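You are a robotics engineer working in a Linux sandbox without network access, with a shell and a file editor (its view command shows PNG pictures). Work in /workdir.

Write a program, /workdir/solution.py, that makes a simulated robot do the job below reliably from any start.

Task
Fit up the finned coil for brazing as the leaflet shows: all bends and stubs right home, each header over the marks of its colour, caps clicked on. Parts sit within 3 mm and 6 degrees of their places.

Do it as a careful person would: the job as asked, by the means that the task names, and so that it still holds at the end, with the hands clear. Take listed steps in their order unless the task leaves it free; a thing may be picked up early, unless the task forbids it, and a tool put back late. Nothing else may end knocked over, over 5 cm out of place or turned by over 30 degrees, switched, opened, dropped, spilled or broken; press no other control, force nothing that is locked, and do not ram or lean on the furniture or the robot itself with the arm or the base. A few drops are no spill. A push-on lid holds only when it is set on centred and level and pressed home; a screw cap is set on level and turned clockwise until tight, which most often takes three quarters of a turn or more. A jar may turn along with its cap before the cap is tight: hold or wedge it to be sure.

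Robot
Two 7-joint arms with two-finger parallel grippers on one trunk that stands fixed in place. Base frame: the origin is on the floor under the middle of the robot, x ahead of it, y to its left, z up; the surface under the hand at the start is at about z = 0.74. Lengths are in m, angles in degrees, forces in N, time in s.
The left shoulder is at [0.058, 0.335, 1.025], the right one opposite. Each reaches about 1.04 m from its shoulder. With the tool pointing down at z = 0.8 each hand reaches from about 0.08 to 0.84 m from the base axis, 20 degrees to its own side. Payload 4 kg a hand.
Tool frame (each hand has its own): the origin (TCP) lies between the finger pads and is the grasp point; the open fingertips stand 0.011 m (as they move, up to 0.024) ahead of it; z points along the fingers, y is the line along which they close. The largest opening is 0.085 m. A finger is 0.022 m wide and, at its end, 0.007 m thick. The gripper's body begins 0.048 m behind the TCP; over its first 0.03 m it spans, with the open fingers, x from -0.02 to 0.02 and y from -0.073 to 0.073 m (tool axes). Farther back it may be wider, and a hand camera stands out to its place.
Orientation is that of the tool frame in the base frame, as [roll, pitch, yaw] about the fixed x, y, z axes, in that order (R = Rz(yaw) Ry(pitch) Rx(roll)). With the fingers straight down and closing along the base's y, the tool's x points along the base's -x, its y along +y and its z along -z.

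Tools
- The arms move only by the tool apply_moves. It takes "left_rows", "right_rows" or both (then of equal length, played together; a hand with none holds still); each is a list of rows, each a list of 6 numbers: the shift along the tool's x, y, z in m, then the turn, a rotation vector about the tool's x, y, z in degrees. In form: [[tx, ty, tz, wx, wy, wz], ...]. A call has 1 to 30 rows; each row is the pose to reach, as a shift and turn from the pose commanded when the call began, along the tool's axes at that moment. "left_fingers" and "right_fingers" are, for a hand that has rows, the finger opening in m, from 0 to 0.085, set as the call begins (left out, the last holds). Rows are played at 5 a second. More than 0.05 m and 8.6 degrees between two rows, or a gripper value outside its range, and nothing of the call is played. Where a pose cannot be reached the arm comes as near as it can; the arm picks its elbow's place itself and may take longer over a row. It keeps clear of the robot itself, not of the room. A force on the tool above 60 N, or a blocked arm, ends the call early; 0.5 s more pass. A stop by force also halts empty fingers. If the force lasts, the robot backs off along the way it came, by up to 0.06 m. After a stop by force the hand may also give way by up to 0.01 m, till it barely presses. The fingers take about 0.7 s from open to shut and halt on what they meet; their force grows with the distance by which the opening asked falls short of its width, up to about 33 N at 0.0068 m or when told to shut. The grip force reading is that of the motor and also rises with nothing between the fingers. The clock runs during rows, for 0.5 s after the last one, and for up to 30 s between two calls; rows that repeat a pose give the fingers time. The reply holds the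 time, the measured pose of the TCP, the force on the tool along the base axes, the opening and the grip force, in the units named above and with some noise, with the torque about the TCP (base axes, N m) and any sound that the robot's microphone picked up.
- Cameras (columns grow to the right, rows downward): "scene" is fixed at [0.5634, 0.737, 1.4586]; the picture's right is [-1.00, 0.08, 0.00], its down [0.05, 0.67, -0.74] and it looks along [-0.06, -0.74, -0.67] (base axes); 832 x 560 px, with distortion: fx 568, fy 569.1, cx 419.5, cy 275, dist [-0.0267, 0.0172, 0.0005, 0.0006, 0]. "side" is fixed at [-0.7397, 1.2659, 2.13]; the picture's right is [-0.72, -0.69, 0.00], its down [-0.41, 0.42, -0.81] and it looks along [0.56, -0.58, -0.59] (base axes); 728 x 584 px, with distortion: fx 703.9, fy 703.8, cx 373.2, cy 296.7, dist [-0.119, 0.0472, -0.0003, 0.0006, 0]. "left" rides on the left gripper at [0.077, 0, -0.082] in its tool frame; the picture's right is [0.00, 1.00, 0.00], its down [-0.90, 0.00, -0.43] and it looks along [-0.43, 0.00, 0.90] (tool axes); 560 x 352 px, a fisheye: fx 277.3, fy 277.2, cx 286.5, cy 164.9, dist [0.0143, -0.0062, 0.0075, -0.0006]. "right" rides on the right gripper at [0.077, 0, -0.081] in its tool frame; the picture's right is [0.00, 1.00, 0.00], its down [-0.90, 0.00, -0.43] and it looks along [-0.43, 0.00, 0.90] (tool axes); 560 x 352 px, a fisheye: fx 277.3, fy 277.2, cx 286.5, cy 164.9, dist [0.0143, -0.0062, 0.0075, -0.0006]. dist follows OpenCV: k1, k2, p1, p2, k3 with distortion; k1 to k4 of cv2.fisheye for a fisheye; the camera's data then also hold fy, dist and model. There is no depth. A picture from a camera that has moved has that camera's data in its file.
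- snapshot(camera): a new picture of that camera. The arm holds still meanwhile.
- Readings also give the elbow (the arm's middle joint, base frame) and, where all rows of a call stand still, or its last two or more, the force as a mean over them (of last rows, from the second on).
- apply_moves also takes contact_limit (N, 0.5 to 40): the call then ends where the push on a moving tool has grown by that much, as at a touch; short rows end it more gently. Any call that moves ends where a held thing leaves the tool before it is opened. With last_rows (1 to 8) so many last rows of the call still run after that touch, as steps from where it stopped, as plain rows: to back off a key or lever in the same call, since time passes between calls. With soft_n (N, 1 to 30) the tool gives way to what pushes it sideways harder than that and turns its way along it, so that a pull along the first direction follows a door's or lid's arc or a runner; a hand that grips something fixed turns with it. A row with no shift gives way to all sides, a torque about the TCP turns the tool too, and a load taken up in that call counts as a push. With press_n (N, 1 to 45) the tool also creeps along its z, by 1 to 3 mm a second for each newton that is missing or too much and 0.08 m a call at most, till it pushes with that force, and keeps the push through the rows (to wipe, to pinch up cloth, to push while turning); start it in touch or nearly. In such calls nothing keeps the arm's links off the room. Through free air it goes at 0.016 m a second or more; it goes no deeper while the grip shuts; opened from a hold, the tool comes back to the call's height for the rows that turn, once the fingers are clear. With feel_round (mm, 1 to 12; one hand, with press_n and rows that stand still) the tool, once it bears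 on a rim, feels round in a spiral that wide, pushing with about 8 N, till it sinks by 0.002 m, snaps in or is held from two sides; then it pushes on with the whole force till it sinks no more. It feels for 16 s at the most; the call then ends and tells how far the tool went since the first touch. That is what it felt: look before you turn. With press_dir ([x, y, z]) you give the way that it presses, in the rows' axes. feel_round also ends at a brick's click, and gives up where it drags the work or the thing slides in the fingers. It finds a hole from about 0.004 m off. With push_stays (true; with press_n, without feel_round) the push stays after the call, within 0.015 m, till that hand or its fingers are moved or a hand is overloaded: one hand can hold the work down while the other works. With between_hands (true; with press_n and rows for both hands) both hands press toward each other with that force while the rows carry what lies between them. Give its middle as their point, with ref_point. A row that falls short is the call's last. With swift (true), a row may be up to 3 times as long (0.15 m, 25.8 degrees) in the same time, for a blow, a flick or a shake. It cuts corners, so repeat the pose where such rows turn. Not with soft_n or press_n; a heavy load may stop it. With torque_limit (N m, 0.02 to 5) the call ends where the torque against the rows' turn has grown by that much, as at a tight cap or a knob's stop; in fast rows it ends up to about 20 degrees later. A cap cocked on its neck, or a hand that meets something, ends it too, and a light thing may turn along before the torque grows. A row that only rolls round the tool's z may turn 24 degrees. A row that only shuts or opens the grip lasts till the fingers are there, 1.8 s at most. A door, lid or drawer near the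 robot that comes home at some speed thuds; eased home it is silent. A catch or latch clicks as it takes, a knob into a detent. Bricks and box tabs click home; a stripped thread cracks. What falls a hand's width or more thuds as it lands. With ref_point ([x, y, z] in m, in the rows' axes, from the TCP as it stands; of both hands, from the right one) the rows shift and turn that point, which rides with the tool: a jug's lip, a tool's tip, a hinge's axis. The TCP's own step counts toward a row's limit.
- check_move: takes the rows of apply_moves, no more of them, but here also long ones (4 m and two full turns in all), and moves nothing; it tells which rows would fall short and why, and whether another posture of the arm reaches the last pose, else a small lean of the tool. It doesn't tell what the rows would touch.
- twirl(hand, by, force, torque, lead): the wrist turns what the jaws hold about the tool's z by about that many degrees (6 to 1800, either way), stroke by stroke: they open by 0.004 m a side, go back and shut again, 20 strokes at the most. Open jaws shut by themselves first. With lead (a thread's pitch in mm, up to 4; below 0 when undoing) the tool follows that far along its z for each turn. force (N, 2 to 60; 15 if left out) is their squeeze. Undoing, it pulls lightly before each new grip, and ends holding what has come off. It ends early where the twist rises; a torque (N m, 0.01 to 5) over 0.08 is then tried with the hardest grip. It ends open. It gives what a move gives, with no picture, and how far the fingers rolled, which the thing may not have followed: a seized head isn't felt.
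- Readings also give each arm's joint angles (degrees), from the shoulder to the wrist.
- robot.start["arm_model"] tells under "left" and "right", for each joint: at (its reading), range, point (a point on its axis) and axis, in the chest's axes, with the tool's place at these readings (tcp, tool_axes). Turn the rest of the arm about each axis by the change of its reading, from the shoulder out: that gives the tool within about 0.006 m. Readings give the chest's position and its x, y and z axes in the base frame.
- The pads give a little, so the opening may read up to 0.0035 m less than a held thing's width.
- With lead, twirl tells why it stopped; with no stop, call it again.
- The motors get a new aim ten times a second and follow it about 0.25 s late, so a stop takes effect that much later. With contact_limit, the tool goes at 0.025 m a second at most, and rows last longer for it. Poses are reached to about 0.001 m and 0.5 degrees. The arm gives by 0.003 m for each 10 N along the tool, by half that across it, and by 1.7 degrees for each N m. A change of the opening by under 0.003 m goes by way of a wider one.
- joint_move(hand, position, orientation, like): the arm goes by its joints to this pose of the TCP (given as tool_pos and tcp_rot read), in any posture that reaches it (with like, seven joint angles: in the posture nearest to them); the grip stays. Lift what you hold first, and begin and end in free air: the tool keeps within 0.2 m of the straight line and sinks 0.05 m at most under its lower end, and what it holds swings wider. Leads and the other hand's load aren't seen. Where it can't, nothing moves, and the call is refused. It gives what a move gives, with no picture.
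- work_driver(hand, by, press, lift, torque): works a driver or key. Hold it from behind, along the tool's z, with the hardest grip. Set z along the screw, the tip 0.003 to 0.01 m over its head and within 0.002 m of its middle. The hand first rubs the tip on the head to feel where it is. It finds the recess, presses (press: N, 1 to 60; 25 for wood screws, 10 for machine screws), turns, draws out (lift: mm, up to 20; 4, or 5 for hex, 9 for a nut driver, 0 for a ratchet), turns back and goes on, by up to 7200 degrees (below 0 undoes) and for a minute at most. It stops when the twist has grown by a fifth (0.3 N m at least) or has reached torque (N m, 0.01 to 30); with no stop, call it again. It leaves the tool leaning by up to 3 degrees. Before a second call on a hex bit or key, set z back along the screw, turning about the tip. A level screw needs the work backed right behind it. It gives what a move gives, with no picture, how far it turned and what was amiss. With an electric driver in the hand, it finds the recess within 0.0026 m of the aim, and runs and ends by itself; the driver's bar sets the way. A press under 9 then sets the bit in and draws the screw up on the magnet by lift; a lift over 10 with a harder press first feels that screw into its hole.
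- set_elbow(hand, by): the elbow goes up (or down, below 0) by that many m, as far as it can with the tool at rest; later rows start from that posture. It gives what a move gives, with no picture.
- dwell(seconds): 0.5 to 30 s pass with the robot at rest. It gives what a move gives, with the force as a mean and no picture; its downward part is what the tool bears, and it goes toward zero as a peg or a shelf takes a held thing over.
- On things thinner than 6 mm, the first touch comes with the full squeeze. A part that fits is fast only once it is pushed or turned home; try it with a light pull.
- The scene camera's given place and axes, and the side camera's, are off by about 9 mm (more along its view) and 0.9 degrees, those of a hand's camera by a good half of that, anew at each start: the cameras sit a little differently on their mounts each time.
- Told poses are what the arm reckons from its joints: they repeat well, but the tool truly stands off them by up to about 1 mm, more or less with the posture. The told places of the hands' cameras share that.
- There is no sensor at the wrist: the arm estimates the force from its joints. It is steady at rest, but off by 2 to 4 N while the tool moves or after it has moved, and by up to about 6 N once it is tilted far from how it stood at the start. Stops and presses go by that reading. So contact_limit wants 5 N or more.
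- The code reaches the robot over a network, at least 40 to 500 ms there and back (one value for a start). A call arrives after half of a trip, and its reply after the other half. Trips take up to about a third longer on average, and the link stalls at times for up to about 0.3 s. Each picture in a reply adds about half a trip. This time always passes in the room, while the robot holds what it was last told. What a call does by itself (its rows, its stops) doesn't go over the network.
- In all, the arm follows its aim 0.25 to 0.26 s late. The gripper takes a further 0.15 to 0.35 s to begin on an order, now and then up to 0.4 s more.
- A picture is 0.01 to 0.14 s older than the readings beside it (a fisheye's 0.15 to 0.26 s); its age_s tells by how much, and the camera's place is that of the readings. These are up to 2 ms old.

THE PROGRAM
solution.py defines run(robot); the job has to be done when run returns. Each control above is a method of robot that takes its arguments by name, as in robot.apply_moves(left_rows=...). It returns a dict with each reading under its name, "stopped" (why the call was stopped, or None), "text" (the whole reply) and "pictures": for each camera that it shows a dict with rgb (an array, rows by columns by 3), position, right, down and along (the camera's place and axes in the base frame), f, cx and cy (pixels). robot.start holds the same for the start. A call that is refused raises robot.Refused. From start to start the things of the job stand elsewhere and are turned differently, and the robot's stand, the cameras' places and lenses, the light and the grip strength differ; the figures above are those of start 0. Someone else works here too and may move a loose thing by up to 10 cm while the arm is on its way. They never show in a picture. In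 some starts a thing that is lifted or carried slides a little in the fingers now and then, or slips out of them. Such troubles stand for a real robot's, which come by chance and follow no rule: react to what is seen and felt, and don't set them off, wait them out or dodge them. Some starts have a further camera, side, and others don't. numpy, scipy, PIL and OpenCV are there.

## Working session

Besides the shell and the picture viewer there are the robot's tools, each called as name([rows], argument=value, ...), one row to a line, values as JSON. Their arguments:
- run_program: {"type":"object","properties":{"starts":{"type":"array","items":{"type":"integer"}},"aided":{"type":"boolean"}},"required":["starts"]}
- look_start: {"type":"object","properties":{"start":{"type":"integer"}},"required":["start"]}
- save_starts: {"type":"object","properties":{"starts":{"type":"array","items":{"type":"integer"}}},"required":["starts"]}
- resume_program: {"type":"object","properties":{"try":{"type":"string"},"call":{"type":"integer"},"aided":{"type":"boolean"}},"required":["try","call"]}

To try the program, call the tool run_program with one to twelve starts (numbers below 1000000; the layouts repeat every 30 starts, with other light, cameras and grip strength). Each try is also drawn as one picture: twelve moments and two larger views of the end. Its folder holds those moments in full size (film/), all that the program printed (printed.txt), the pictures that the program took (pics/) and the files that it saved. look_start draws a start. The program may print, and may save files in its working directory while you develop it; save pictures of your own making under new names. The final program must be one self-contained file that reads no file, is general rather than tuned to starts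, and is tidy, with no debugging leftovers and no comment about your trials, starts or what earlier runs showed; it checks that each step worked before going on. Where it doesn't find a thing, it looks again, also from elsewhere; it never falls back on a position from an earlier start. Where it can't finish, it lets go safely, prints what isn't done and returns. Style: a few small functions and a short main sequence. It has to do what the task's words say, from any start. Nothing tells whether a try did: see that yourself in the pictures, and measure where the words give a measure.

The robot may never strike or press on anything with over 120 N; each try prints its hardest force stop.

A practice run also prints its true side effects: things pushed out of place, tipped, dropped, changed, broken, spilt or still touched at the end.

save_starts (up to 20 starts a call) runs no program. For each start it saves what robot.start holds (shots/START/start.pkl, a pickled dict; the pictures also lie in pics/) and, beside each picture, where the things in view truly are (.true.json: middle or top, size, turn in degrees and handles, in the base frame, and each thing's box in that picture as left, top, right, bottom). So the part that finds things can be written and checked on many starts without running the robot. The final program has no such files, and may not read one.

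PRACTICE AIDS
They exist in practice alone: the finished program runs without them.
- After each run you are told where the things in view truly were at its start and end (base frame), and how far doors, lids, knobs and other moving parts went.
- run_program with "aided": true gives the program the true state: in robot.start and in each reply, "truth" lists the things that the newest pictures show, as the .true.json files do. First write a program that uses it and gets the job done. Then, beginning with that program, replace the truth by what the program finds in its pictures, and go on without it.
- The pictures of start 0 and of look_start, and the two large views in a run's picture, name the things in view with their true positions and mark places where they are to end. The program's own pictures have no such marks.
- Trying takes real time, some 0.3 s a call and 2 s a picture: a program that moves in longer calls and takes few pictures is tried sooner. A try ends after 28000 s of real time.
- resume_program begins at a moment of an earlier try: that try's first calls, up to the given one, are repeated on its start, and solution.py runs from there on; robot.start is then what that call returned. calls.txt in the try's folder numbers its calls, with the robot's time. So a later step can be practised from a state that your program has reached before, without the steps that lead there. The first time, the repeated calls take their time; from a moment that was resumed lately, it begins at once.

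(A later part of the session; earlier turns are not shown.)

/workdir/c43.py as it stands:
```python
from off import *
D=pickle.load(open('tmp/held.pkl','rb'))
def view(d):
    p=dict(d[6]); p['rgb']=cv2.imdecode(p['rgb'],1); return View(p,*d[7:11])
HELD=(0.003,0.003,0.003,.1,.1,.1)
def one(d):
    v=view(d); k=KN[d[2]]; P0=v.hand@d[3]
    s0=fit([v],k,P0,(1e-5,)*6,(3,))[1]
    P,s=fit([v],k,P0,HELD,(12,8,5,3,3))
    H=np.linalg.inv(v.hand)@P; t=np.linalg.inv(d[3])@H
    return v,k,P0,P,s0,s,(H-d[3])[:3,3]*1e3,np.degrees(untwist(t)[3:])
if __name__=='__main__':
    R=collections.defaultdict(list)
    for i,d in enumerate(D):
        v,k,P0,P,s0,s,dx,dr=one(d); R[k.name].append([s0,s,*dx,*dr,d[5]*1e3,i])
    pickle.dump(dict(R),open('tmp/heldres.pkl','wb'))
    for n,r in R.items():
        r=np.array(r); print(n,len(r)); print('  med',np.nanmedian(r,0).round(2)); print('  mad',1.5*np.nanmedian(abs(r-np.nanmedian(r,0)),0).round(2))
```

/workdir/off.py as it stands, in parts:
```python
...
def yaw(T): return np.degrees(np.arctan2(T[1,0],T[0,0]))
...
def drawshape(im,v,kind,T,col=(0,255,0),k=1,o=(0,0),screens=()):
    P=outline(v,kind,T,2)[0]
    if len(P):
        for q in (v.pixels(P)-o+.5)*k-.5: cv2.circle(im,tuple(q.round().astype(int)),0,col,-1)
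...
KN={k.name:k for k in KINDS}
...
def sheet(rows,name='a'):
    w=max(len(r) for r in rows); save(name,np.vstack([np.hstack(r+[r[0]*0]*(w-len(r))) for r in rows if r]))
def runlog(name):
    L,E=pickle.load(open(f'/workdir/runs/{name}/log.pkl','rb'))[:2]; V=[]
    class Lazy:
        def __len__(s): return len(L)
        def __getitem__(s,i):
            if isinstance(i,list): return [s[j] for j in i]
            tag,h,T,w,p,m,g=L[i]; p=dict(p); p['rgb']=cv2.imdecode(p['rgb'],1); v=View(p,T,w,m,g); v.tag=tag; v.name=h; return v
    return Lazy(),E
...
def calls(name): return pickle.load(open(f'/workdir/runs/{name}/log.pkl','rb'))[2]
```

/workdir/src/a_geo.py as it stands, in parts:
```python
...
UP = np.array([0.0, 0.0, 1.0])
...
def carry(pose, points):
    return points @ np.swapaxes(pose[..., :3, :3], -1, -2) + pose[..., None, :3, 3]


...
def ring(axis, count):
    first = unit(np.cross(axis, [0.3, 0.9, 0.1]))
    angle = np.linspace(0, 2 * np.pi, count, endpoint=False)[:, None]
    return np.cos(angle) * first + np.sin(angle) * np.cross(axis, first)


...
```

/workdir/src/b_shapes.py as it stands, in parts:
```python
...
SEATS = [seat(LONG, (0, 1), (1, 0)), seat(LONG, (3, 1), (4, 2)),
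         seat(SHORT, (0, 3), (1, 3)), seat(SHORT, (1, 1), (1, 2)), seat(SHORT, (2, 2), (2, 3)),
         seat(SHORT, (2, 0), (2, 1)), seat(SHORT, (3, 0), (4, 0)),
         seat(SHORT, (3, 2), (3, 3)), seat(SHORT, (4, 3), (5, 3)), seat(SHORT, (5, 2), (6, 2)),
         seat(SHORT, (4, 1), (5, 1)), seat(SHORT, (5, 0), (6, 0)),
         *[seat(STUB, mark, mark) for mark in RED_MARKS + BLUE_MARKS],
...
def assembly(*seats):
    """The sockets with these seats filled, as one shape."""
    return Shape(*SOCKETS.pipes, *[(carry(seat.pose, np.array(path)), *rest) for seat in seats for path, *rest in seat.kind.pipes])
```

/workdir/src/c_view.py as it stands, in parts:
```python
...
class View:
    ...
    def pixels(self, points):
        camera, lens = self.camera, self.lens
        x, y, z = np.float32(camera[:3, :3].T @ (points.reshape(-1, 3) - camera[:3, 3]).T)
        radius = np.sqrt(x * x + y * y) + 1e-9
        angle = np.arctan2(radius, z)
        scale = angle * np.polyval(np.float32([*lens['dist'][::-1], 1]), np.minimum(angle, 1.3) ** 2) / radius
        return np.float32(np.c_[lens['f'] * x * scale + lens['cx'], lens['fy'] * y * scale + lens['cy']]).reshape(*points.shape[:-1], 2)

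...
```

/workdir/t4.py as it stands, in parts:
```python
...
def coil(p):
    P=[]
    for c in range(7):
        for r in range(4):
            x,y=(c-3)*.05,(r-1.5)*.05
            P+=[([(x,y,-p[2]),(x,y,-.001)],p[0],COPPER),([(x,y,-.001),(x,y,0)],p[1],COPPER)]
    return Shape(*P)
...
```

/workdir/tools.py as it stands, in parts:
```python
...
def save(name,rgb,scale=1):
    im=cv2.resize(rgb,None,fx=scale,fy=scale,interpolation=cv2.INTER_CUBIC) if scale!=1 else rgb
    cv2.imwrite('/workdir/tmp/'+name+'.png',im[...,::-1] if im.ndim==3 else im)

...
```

View /workdir/tmp/a.png

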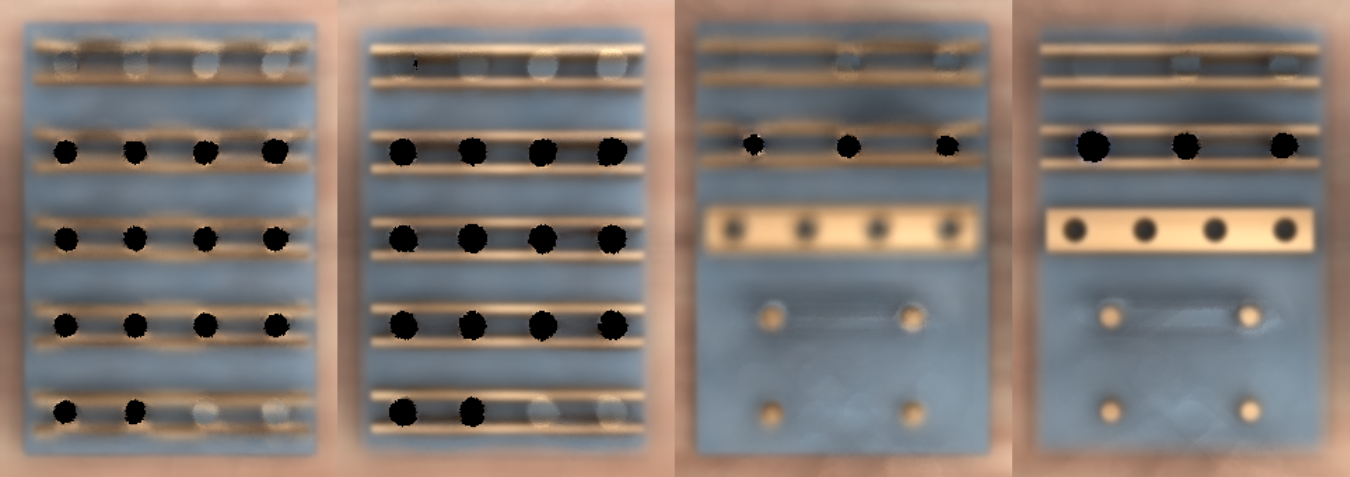

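```bash
cd /workdir && for s in 19 20 22 23 24 25; do echo "== $s"; awk '/^seat/{hdr=$0; n=0} /insert coil/{ic=$0} /lower insert/{ if ($3>4.5 && n==0) {print substr(hdr,1,130); print ic; n=1} if(n) print $0 } /feel_in|TROUBLE/{print substr($0,1,150)} /push_home/{if(n) print substr($0,1,90)}' runs/019_start$s/dev.txt | head -60; done
```

```text
== 19
seat 2 short bend left cost 8.0 direct True from [0.4476 0.4205 0.7489] lean 0 tool lean 0/0 home z 0.8825 real 185
   insert coil v28 share 0.80 d [ 0.3 -0.6  0.   0.   0.   0. ] 
   lower insert 31.8 off [-0.  -0.6]
   lower insert 32.7 off [0.2 0. ]
   lower insert 31.9 off [ 0.5 -0.3]
      347.5 insert/feel_in [0.5485 0.2751 0.8961] F [-0.8, -1.8, 1.0] w 0.0156 in row 4 (left hand): it sank and bears again, or is held from two  
      349.9 insert/push_home [0.5488 0.2744 0.8958] F [-2.4, -1.4, 0.6] w 0.0156 in row 9 
TROUBLE the left arm was held up, or lost its load [0.4228 0.3528 0.9656] after v 35
seat 10 short bend left cost 9.1 direct True from [0.4475 0.5203 0.749 ] lean 0 tool lean 15/15 home z 0.8823 real 579
   insert coil v74 share 0.71 d [-0.4  0.6  0.  -0.  -0.   0. ] 
   lower insert 16.9 off [ 0.2 -0.4]
   lower insert 16.9 off [0.4 0.1]
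   lower insert 16.9 off [-0.  -0.3]
      960.2 insert/feel_in [0.4705 0.0695 0.8836] F [-1.2, -3.1, 1.8] w 0.0153 in row 4 (left hand): it sank and bears again, or is held from two  
      962.4 insert/push_home [0.4707 0.0694 0.8834] F [-1.5, -1.7, 2.6] w 0.0153 in row 7 
seat 16 red header left cost 12.8 direct True from [ 0.5195 -0.1412  0.7487] lean 0 tool lean 0/0 home z 0.9205 real 915
   insert coil v109 share 0.81 d [ 0.1 -0.5  0.  -0.   0.   0. ] 
   lower insert 14.9 off [ 0.3 -0.1]
   lower insert 15.1 off [0.8 0.4]
   lower insert 15.0 off [0.4 0.2]
      1552.1 insert/feel_in [0.4409 0.2831 0.9352] F [-1.0, -2.5, 6.9] w 0.0216  
      1568.9 insert/feel_in [0.4368 0.2796 0.9345] F [0.3, -2.7, 9.0] w 0.0216  
TROUBLE the red header does not go home [0.44644014 0.28979559 0.92037055] after v 109
TROUBLE the left arm has no clear way None after v 109
TROUBLE the left arm has no clear way None after v 109
TROUBLE the left arm has no clear way None after v 109
TROUBLE the left arm has no clear way None after v 109
TROUBLE the left arm has no clear way None after v 109
TROUBLE the left arm has no clear way None after v 109
TROUBLE the left arm has no clear way None after v 109
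TROUBLE the left arm has no clear way None after v 109
TROUBLE the left arm has no clear way None after v 109
TROUBLE the left arm has no clear way None after v 109
TROUBLE the left arm has no clear way None after v 109
TROUBLE the left arm has no clear way None after v 109
TROUBLE the left arm has no clear way None after v 109
== 20
seat 1 long bend right cost 8.0 direct True from [ 0.3304 -0.2391  0.7506] lean 0 tool lean 0/0 home z 0.8825 real 176
   insert coil v31 share 0.86 d [-0.7 -0.9 -0.   0.   0.  -0.1] 
   lower insert 15.1 off [-0.2 -0.3]
   lower insert 15.0 off [0.2 0. ]
   lower insert 15.0 off [-0.1 -0.1]
      347.6 insert/feel_in [0.4194 0.0089 0.8831] F [-0.2, -0.6, 1.6] w 0.0152 in row 4 (right hand): it sank and bears again, or is held from two 
      349.8 insert/push_home [0.4198 0.0093 0.883 ] F [-0.2, -0.5, 1.2] w 0.0152 in row 8 
seat 2 short bend left cost 8.0 direct True from [0.447  0.3179 0.7494] lean 0 tool lean 0/0 home z 0.8825 real 216
   insert coil v33 share 0.81 d [ 0.7 -0.5 -0.   0.   0.   0.1] 
   lower insert 12.9 off [ 0.  -0.4]
   lower insert 14.1 off [-0.1 -0.1]
   lower insert 0.2 off [ 0.9 -1.1]
      417.5 insert/push_home [0.5007 0.1585 0.8815] F [1.3, 0.9, 2.1] w 0.0156 in row 9 (l
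seat 5 short bend left cost 8.0 direct True from [0.3857 0.3216 0.7504] lean 0 tool lean 0/0 home z 0.8825 real 312
   insert coil v39 share 0.79 d [ 0.4 -0.4 -0.   0.  -0.   0.1] 
   lower insert 5.0 off [ 0.5 -0.2]
      537.0 insert/push_home [0.3714 0.0891 0.887 ] F [-1.1, 1.5, 4.8] w 0.0152 in row 7 (
seat 6 short bend left cost 8.0 direct True from [0.4535 0.4178 0.7497] lean 0 tool lean 0/0 home z 0.8825 real 335
   insert coil v41 share 0.90 d [ 0.3  0.4 -0.   0.  -0.  -0.1] 
   lower insert 25.6 off [ 0.3 -0.2]
   lower insert 26.5 off [-0.1 -0.1]
   lower insert 25.3 off [ 0.4 -0.5]
      591.3 insert/feel_in [0.3437 0.0161 0.8935] F [-0.5, 0.0, 3.7] w 0.0156 in row 4 (left hand): it sank and bears again, or is held from two  
      593.6 insert/push_home [0.3437 0.0145 0.8914] F [-0.4, -0.4, 3.0] w 0.0156 in row 8 
      1293.8 insert/feel_in [0.4024 0.1845 0.9548] F [-0.3, -2.1, 2.8] w 0.0212 in row 18 (right hand): the force on the tool changed by as much as sn
seat 19 blue cap right cost 11.0 direct True from [ 0.3305 -0.3405  0.7619] lean 0 tool lean 0/0 home z 0.9575 real 827
   insert coil v89 share 0.71 d [-1.   0.3  0.  -0.   0.  -0. ] 
   lower insert 15.2 off [0.3 0.5]
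   lower insert 15.4 off [0.5 0.7]
   lower insert 15.0 off [0.7 0.9]
      1389.4 insert/feel_in [ 0.438  -0.1143  0.9597] F [-0.1, -0.5, 1.3] w 0.0224 in row 4 (right hand): it sank and bears again, or is held from two
      1391.6 insert/push_home [ 0.4388 -0.1136  0.9597] F [0.2, -1.2, 1.6] w 0.0224 in row
== 22
seat 8 short bend right cost 8.5 direct True from [0.498  0.2205 0.7492] lean 0 tool lean 15/15 home z 0.8823 real 341
   insert coil v40 share 0.77 d [-0.1  0.3  0.  -0.  -0.   0.1] 
   lower insert 13.6 off [1.  0.3]
   lower insert 13.5 off [0.8 0.1]
   lower insert 13.5 off [0.5 0.1]
      573.2 insert/feel_in [ 0.5561 -0.1444  0.8812] F [-0.2, -1.6, 1.0] w 0.0153 in row 4 (right hand): it sank and bears again, or is held from two 
      575.5 insert/push_home [ 0.5568 -0.1448  0.8809] F [-1.8, -1.4, 1.0] w 0.0153 in row
TROUBLE the fingers missed the red cap [ 0.31759584 -0.4033618   0.74977052] after v 64
      1459.5 insert/feel_in [ 0.4978 -0.2091  0.9596] F [-0.3, -2.6, 0.0] w 0.0211 in row 17 (right hand): the force on the tool changed by as much as
== 23
TROUBLE the left arm was held up, or lost its load [0.4321 0.3224 0.9124] after v 35
seat 6 short bend left cost 8.7 direct True from [0.432  0.3215 0.7503] lean 0 tool lean 15/15 home z 0.8823 real 483
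   insert coil v66 share 0.91 d [ 0.8 -0.5  0.  -0.  -0.   0. ] 
   lower insert 17.8 off [-0.5 -0.9]
   lower insert 16.1 off [-0.5 -0.7]
   lower insert 1.9 off [-0.  -0.7]
      912.5 insert/push_home [0.4437 0.0215 0.8844] F [0.7, -2.4, 1.7] w 0.0155 in row 8 (
seat 8 short bend left cost 8.7 direct True from [0.3666 0.4203 0.7503] lean 0 tool lean 15/15 home z 0.8823 real 559
   insert coil v70 share 0.84 d [ 0.3 -0.4  0.   0.  -0.  -0. ] 
   lower insert 8.6 off [0.1 0.4]
   lower insert 22.7 off [ 0.6 -0.4]
   lower insert 8.6 off [0.1 0.4]
      1017.9 insert/push_home [ 0.594  -0.027   0.8911] F [0.5, 1.1, -1.2] w 0.0155 in row
TROUBLE a stub is not where it was [ 0.38607244 -0.0608932   0.76975131] after v 83
seat 17 blue header right cost 9.3 direct True from [ 0.6672 -0.3503  0.7401] lean 0 tool lean 15/15 home z 0.9230 real 1036
   insert coil v118 share 0.86 d [ 0.3 -0.2 -0.   0.  -0.  -0. ] 
   lower insert 15.4 off [ 1. -0.]
   lower insert 14.4 off [0.7 0.7]
   lower insert 1.5 off [ 0.5 -0.6]
      1866.8 insert/push_home [ 0.5467 -0.1045  0.9236] F [-0.6, -2.8, -2.5] w 0.0276 in r
      1972.8 insert/feel_in [0.4886 0.1926 0.954 ] F [0.6, -1.3, -0.6] w 0.022 in row 18 (right hand): the force on the tool changed by as much as sna
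      2064.2 insert/feel_in [ 0.5433 -0.1033  0.9584] F [-1.0, -2.0, -0.1] w 0.0211 in row 17 (right hand): the force on the tool changed by as much a
== 24
seat 13 stub right cost 10.4 direct True from [ 0.3806 -0.2634  0.7372] lean 0 tool lean 30/30 home z 0.8868 real 463
   insert coil v50 share 0.76 d [-0.8 -0.9 -0.  -0.   0.   0. ] 
   lower insert 11.8 off [0.7 0.1]
   lower insert 11.7 off [0.7 0.4]
   lower insert 11.9 off [-0.8  0.1]
      764.5 insert/feel_in [0.5687 0.2379 0.884 ] F [-0.1, -1.1, 0.5] w 0.0156 in row 4 (right hand): it sank and bears again, or is held from two 
      767.4 insert/push_home [0.5687 0.2383 0.8839] F [-0.4, -2.5, 0.4] w 0.0156 in row 11
      1035.6 insert/feel_in [0.5166 0.2354 0.9549] F [0.5, -1.3, 0.1] w 0.0224 in row 18 (right hand): the force on the tool changed by as much as sna
      1118.3 insert/feel_in [ 0.5614 -0.06    0.9592] F [-0.2, -0.5, -0.2] w 0.0228 in row 17 (right hand): the force on the tool changed by as much a
== 25
seat 0 long bend right cost 8.0 direct True from [ 0.4328 -0.2894  0.7494] lean 0 tool lean 0/0 home z 0.8825 real 113
   insert coil v24 share 0.89 d [ 0.2 -0.1 -0.   0.   0.   0.1] 
   lower insert 10.8 off [-0.4 -0.2]
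   lower insert 24.8 off [-0.2  0.5]
   lower insert 10.9 off [-0. -0.]
      242.3 insert/push_home [0.4679 0.1206 0.8936] F [-1.4, -0.9, 1.7] w 0.0152 in row 9 
seat 2 short bend left cost 8.0 direct True from [0.5487 0.279  0.7498] lean 0 tool lean 0/0 home z 0.8825 real 179
   insert coil v28 share 0.82 d [-0.2 -0.7  0.   0.   0.   0. ] 
   lower insert 4.7 off [ 0.7 -0.6]
      329.0 insert/push_home [0.5933 0.1194 0.8873] F [0.0, 0.2, -0.3] w 0.0152 in row 9 (
seat 11 short bend left cost 8.0 direct True from [0.4143 0.3635 0.7501] lean 0 tool lean 0/0 home z 0.8825 real 420
   insert coil v46 share 0.85 d [ 0.1  0.9  0.  -0.  -0.   0. ] 
   lower insert 5.5 off [-0.1 -1.3]
      689.4 insert/push_home [ 0.4437 -0.1291  0.8873] F [-2.5, -1.8, 2.8] w 0.0152 in row
TROUBLE the right arm was held up, or lost its load [ 0.669  -0.1441  0.9188] after v 53
seat 18 red cap right cost 19.6 direct True from [ 0.3611 -0.5003  0.7499] lean 90 tool lean 45/45 home z 0.9509 real 824
   insert coil v101 share 0.56 d [ 0.9  0.6 -0.  -0.  -0.  -0. ] 
   lower insert 18.6 off [-0.3  0.9]
   lower insert 18.3 off [0.4 1.2]
   lower insert 18.8 off [0.5 0.7]
      1403.5 insert/feel_in [0.5    0.1253 0.97  ] F [2.3, -1.6, 11.6] w 0.0211  
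      1420.3 insert/feel_in [0.4934 0.127  0.9702] F [2.3, -1.2, 11.5] w 0.0211  
TROUBLE the red cap does not go home [0.49704104 0.13042572 0.95181724] after v 101
seat 18 red cap right cost 23.2 direct True from [ 0.606  -0.5166  0.7498] lean 90 tool lean 45/45 home z 0.9509 real 1139
   insert coil v143 share 0.77 d [-1.1  0.9  0.   0.   0.  -0. ] 
   lower insert 16.6 off [0.4 0.2]
   lower insert 16.7 off [0.7 0.6]
   lower insert 16.6 off [-0.  -0.3]
      1897.2 insert/feel_in [0.4825 0.1325 0.9669] F [0.3, -2.0, 8.3] w 0.0211  
      1914.0 insert/feel_in [0.483  0.1388 0.967 ] F [-2.5, -2.5, 10.6] w 0.0211  
TROUBLE the red cap does not go home [0.48920498 0.13028964 0.95039004] after v 143
seat 18 red cap right cost 21.7 direct True from [ 0.3911 -0.5034  0.7498] lean 90 tool lean 45/45 home z 0.9488 real 1461
   insert coil v185 share 0.67 d [ 0.4  0.5  0.  -0.   0.  -0. ] 
   lower insert 15.1 off [0.4 1.3]
   lower insert 18.1 off [0.  0.9]
   lower insert 15.2 off [ 0.2 -0. ]
      2389.2 insert/feel_in [0.4956 0.1343 0.9638] F [2.5, -1.4, 12.1] w 0.0211  
      2406.0 insert/feel_in [0.4962 0.1281 0.964 ] F [3.1, 0.3, 10.5] w 0.0211  
TROUBLE the red cap does not go home [0.50065211 0.13254657 0.94892021] after v 185
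TROUBLE a red cap is not where it was [ 0.5400685  -0.45531595  0.74798913] after v 219
TROUBLE a red cap is not where it was [ 0.53924519 -0.45652645  0.74740129] after v 254
TROUBLE a red cap is not where it was [ 0.53988944 -0.45623243  0.74644315] after v 288
TROUBLE a red cap is not where it was [ 0.5394344  -0.45584417  0.74696818] after v 322
TROUBLE a red cap is not where it was [ 0.53930933 -0.45608779  0.74749171] after v 357
TROUBLE a red cap is not where it was [ 0.53982517 -0.45598078  0.7466789 ] after v 391
seat 18 red cap right cost 22.5 direct True from [ 0.5805 -0.5137  0.7503] lean 90 tool lean 45/45 home z 0.9488 real 2861
   insert coil v433 share 0.71 d [ 0.6  0.3  0.  -0.   0.  -0. ] 
   lower insert 17.4 off [0.5 0.6]
   lower insert 17.4 off [0.4 0.6]
   lower insert 17.2 off [0.3 0.5]
      4600.9 insert/feel_in [0.4951 0.1357 0.9667] F [3.4, -2.6, 9.3] w 0.0211  
      4617.7 insert/feel_in [0.4925 0.1413 0.9667] F [-0.6, -4.9, 9.4] w 0.0211  
TROUBLE the red cap does not go home [0.50038362 0.1331243  0.94936898] after v 433
seat 18 red cap right cost 23.7 direct True from [ 0.373  -0.5107  0.7498] lean 90 tool lean 45/45 home z 0.9488 real 3198
   insert coil v469 share 0.76 d [ 0.5 -0.  -0.  -0.  -0.  -0. ] 
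   lower insert 18.8 off [0.8 0.8]
   lower insert 18.5 off [0.2 1.2]
   lower insert 18.7 off [0.1 0.6]
      4987.6 insert/feel_in [0.4914 0.1321 0.9678] F [1.6, -2.4, 8.6] w 0.0211  
      5004.4 insert/feel_in [0.486  0.1283 0.9677] F [2.8, -1.9, 9.1] w 0.0211  
```

```bash
cd /workdir && cat > c47.py <<'EOF'
from c43 import *
ims=[]
for i,d in enumerate(D):
    if 'header' in d[2]:
        v=view(d); k=KN[d[2]]; P=v.hand@d[3]; top=k.skin[:,2].max()
        im=v.rgb.copy()
        for q in v.pixels(carry(P,top*UP+.008*ring(UP,16))): cv2.circle(im,tuple(q.round().astype(int)),0,(0,255,0),-1)
        im=np.ascontiguousarray(im[130:352,225:345]); cv2.putText(im,f'{i} {d[0][9:]}',(2,12),0,.4,(255,255,0),1); ims.append(im)
sheet([ims[i:i+11] for i in range(0,len(ims),11)])
EOF
python c47.py
```

```text
(no output)
```

View /workdir/tmp/a.png

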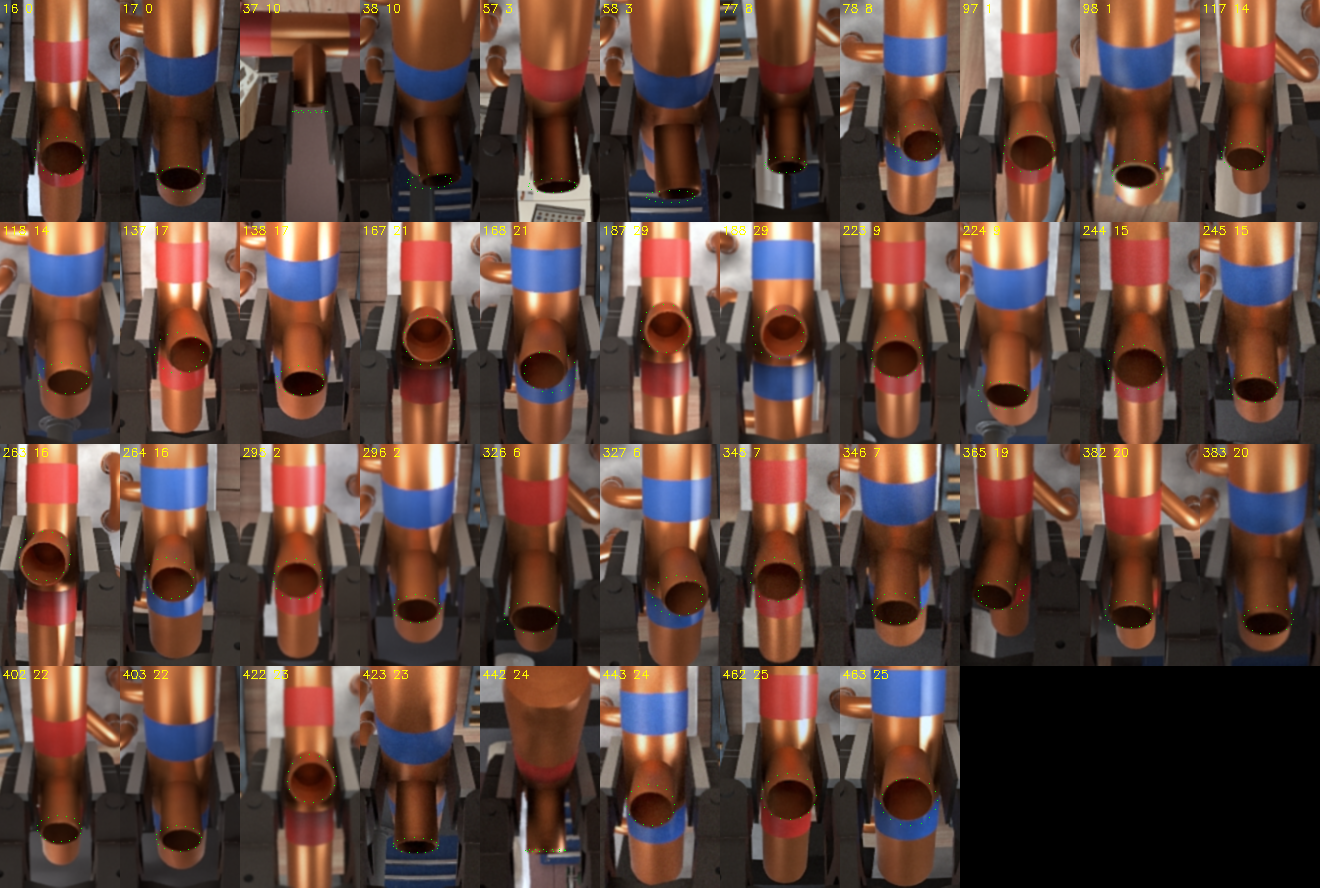

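```bash
cd /workdir && cat > c48.py <<'EOF'
from c43 import *
d=D[365]; v=view(d); k=KN[d[2]]; print(v.mount, d[3]); V,E=runlog('019_start19')
e=[e for e in E if e[0]=='insert'][-1]; coil=e[4]
K=3; im=cv2.resize(v.rgb,None,fx=K,fy=K,interpolation=cv2.INTER_CUBIC)
drawshape(im,v,k,v.hand@d[3],(0,255,0),K); drawshape(im,v,assembly(*SEATS[:16]),coil,(0,255,255),K)
a=im[100:1056,550:1250]
for e in E:
    if e[0]=='insert' and e[2][0]>=101: print(e[2],e[4][:3,3],yaw(e[4]))
v=V[107]; im=cv2.resize(v.rgb,None,fx=K,fy=K,interpolation=cv2.INTER_CUBIC); drawshape(im,v,assembly(*SEATS[:15]),coil,(0,255,255),K)
save('a',np.hstack([a,cv2.resize(im,(1520,956))[:,400:1100]*0+0]) [:,:700])
C=calls('019_start19')
for c in C:
    if c[0]>1500 and c[0]<1570 and c[1]=='left': print(c[0],c[2][:3,3].round(4),Rotation.from_matrix(c[2][:3,:3]).as_euler('xyz',degrees=True).round(1),c[9])
print((coil@SEATS[16].pose)[:3,3],yaw(coil@SEATS[16].pose))
EOF
python c48.py; ls runs/019_start19 runs/019_start19/film; cat runs/019_start19/*.txt | grep -i -A3 "stub" | head -20
```

```text
[ 0.007  0.003 -0.004  0.002  0.001 -0.005] [[-1.    -0.005 -0.001  0.001]
 [-0.005  1.    -0.001  0.   ]
 [ 0.001 -0.001 -1.     0.042]
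 [ 0.     0.     0.     1.   ]]
[101] [0.488 0.144 0.844] -83.78270855414408
[103] [0.489 0.143 0.844] -83.69814868641456
[105] [0.49  0.143 0.844] -83.64192516224088
[107] [0.489 0.143 0.844] -83.5884270860681
[109] [0.488 0.143 0.844] -83.68000586972654
1500.7 [ 0.518 -0.14   0.827] [180.   -0.1 -99.4] ([-0.3, -1.3, 1.6], '')
1502.9 [ 0.519 -0.14   0.791] [-179.9    0.2  -99. ] ([-1.4, -0.8, 1.9], '')
1504.4 [ 0.519 -0.14   0.791] [-179.9    0.2  -99. ] ([-1.3, -0.5, 2.0], '')
1506.2 [ 0.519 -0.14   0.807] [-179.9    0.2  -99. ] ([-1.0, -3.1, -0.8], '')
1507.8 [ 0.518 -0.14   0.956] [180.    0.2 -99. ] ([-0.3, -2.4, -1.3], '')
1509.5 [ 0.552 -0.025  0.965] [-179.8    0.1  -72.8] ([0.4, -2.9, -2.0], '')
1511.1 [0.549 0.093 0.965] [-179.9   -0.1  -46.4] ([-1.6, -3.6, 0.7], '')
1512.8 [0.512 0.202 0.964] [-179.8    0.2  -19.9] ([0.3, -1.2, -0.9], '')
1514.6 [0.446 0.289 0.975] [180.   -0.1   6.7] ([-0.7, -2.0, -1.7], '')
1515.4 [0.446 0.289 0.975] [180.   -0.1   6.7] ([-0.5, -1.5, -1.6], '')
1517.0 [0.447 0.29  0.961] [-179.7    0.6    6.7] ([-1.2, -2.6, 0.2], '')
1517.9 [0.447 0.29  0.961] [180.   -0.1   6.1] ([-0.4, -2.5, 0.7], '')
1518.7 [0.446 0.288 0.96 ] [180.   -0.1   6.6] ([-0.2, -2.0, -0.8], '')
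1519.5 [0.447 0.29  0.96 ] [180.   -0.1   6.7] ([0.8, -1.4, 0.3], '')
1522.5 [0.447 0.289 0.935] [-179.8    0.1    6.7] ([-0.9, -1.1, 0.6], 'stopped in row 12 (left hand): the force on the tool changed by as much as was asked; the ')
1523.7 [0.446 0.289 0.96 ] [-179.9    0.3    6.7] ([-1.1, -2.4, -0.5], '')
1524.6 [0.448 0.281 0.961] [-179.8    0.3    6.6] ([-0.2, -1.5, 0.4], '')
1525.4 [0.447 0.281 0.96 ] [-179.7   -0.2    6.7] ([-1.2, -2.5, 0.4], '')
1526.2 [0.447 0.281 0.961] [179.7   0.1   6.7] ([-0.7, -1.8, -0.1], '')
1529.2 [0.448 0.282 0.935] [-179.8    0.     6.7] ([-2.4, -2.7, 1.5], 'stopped in row 12 (left hand): the force on the tool changed by as much as was asked; the ')
1530.4 [0.447 0.282 0.96 ] [-179.8    0.     6.7] ([0.2, -2.8, -2.1], '')
1531.2 [0.447 0.289 0.961] [-179.9    0.     6.7] ([-0.5, -2.7, 0.0], '')
1532.0 [0.446 0.29  0.96 ] [180.    0.4   6.3] ([0.2, -1.3, -0.3], '')
1535.1 [0.447 0.289 0.935] [-179.9    0.     6.3] ([-0.6, -2.1, 0.4], 'stopped in row 12 (left hand): the force on the tool changed by as much as was asked; the ')
1552.1 [0.441 0.283 0.935] [-179.9    0.     6.4] ([-1.0, -2.5, 6.9], '')
1568.9 [0.437 0.28  0.934] [180.    0.7   5.9] ([0.3, -2.7, 9.0], '')
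[0.447 0.289 0.878] 6.3199941302733675
runs/019_start19:
calls.txt
dev.txt
film
film.png
log.pkl
pics
printed.txt
solution.py

runs/019_start19/film:
00_0s.png
01_48s.png
02_98s.png
03_156s.png
04_255s.png
05_392s.png
06_541s.png
07_704s.png
08_868s.png
09_1067s.png
10_1313s.png
11_1579s.png
seat 12 stub left cost 9.3 direct True from [0.3264 0.0242 0.7378] lean 0 tool lean 15/15 home z 0.8873 real 806
   take_hold stub v100 share 0.78 d [ 0.3  1.  -0.   0.1 -0.1  0. ] gap 1.0
      1319.4 take_hold/grip [0.326  0.0243 0.7958] F [-1.2, -2.1, 0.9] w 0.0156  
   insert coil v101 share 0.73 d [-0.1  0.5  0.   0.  -0.  -0.1] 
   lower insert -2.4 off [-0.4 -0.1]
--
seat 13 stub left cost 9.5 direct True from [0.64   0.1739 0.7373] lean 0 tool lean 0/0 home z 0.8875 real 835
   take_hold stub v102 share 0.66 d [-0.7  0.1  0.   0.1 -0.  -0. ] gap 0.8
      1353.5 take_hold/grip [0.6388 0.1733 0.7939] F [-0.1, -2.2, 1.6] w 0.0156  
   insert coil v103 share 0.78 d [ 0.4 -0.6  0.   0.   0.  -0. ] 
   lower insert -2.4 off [-0.3  0.2]
--
seat 14 stub right cost 8.3 direct True from [ 0.4326 -0.3242  0.7379] lean 0 tool lean 0/0 home z 0.8875 real 856
   take_hold stub v104 share 0.69 d [-1.3 -0.8  0.  -0.1  0.1 -0. ] gap 1.5
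      1404.8 take_hold/grip [ 0.4314 -0.3253  0.7956] F [-1.7, 0.7, -2.2] w 0.0156  
   insert coil v105 share 0.74 d [ 1.8 -0.9  0.  -0.   0.   0. ] 
   lower insert -1.9 off [-1.1  0.6]
--
seat 15 stub right cost 8.7 direct True from [ 0.6508 -0.2358  0.7376] lean 0 tool lean 0/0 home z 0.8875 real 886
   take_hold stub v106 share 0.54 d [-1.3  0.5 -0.   0.  -0.1  0. ] gap 1.5
```

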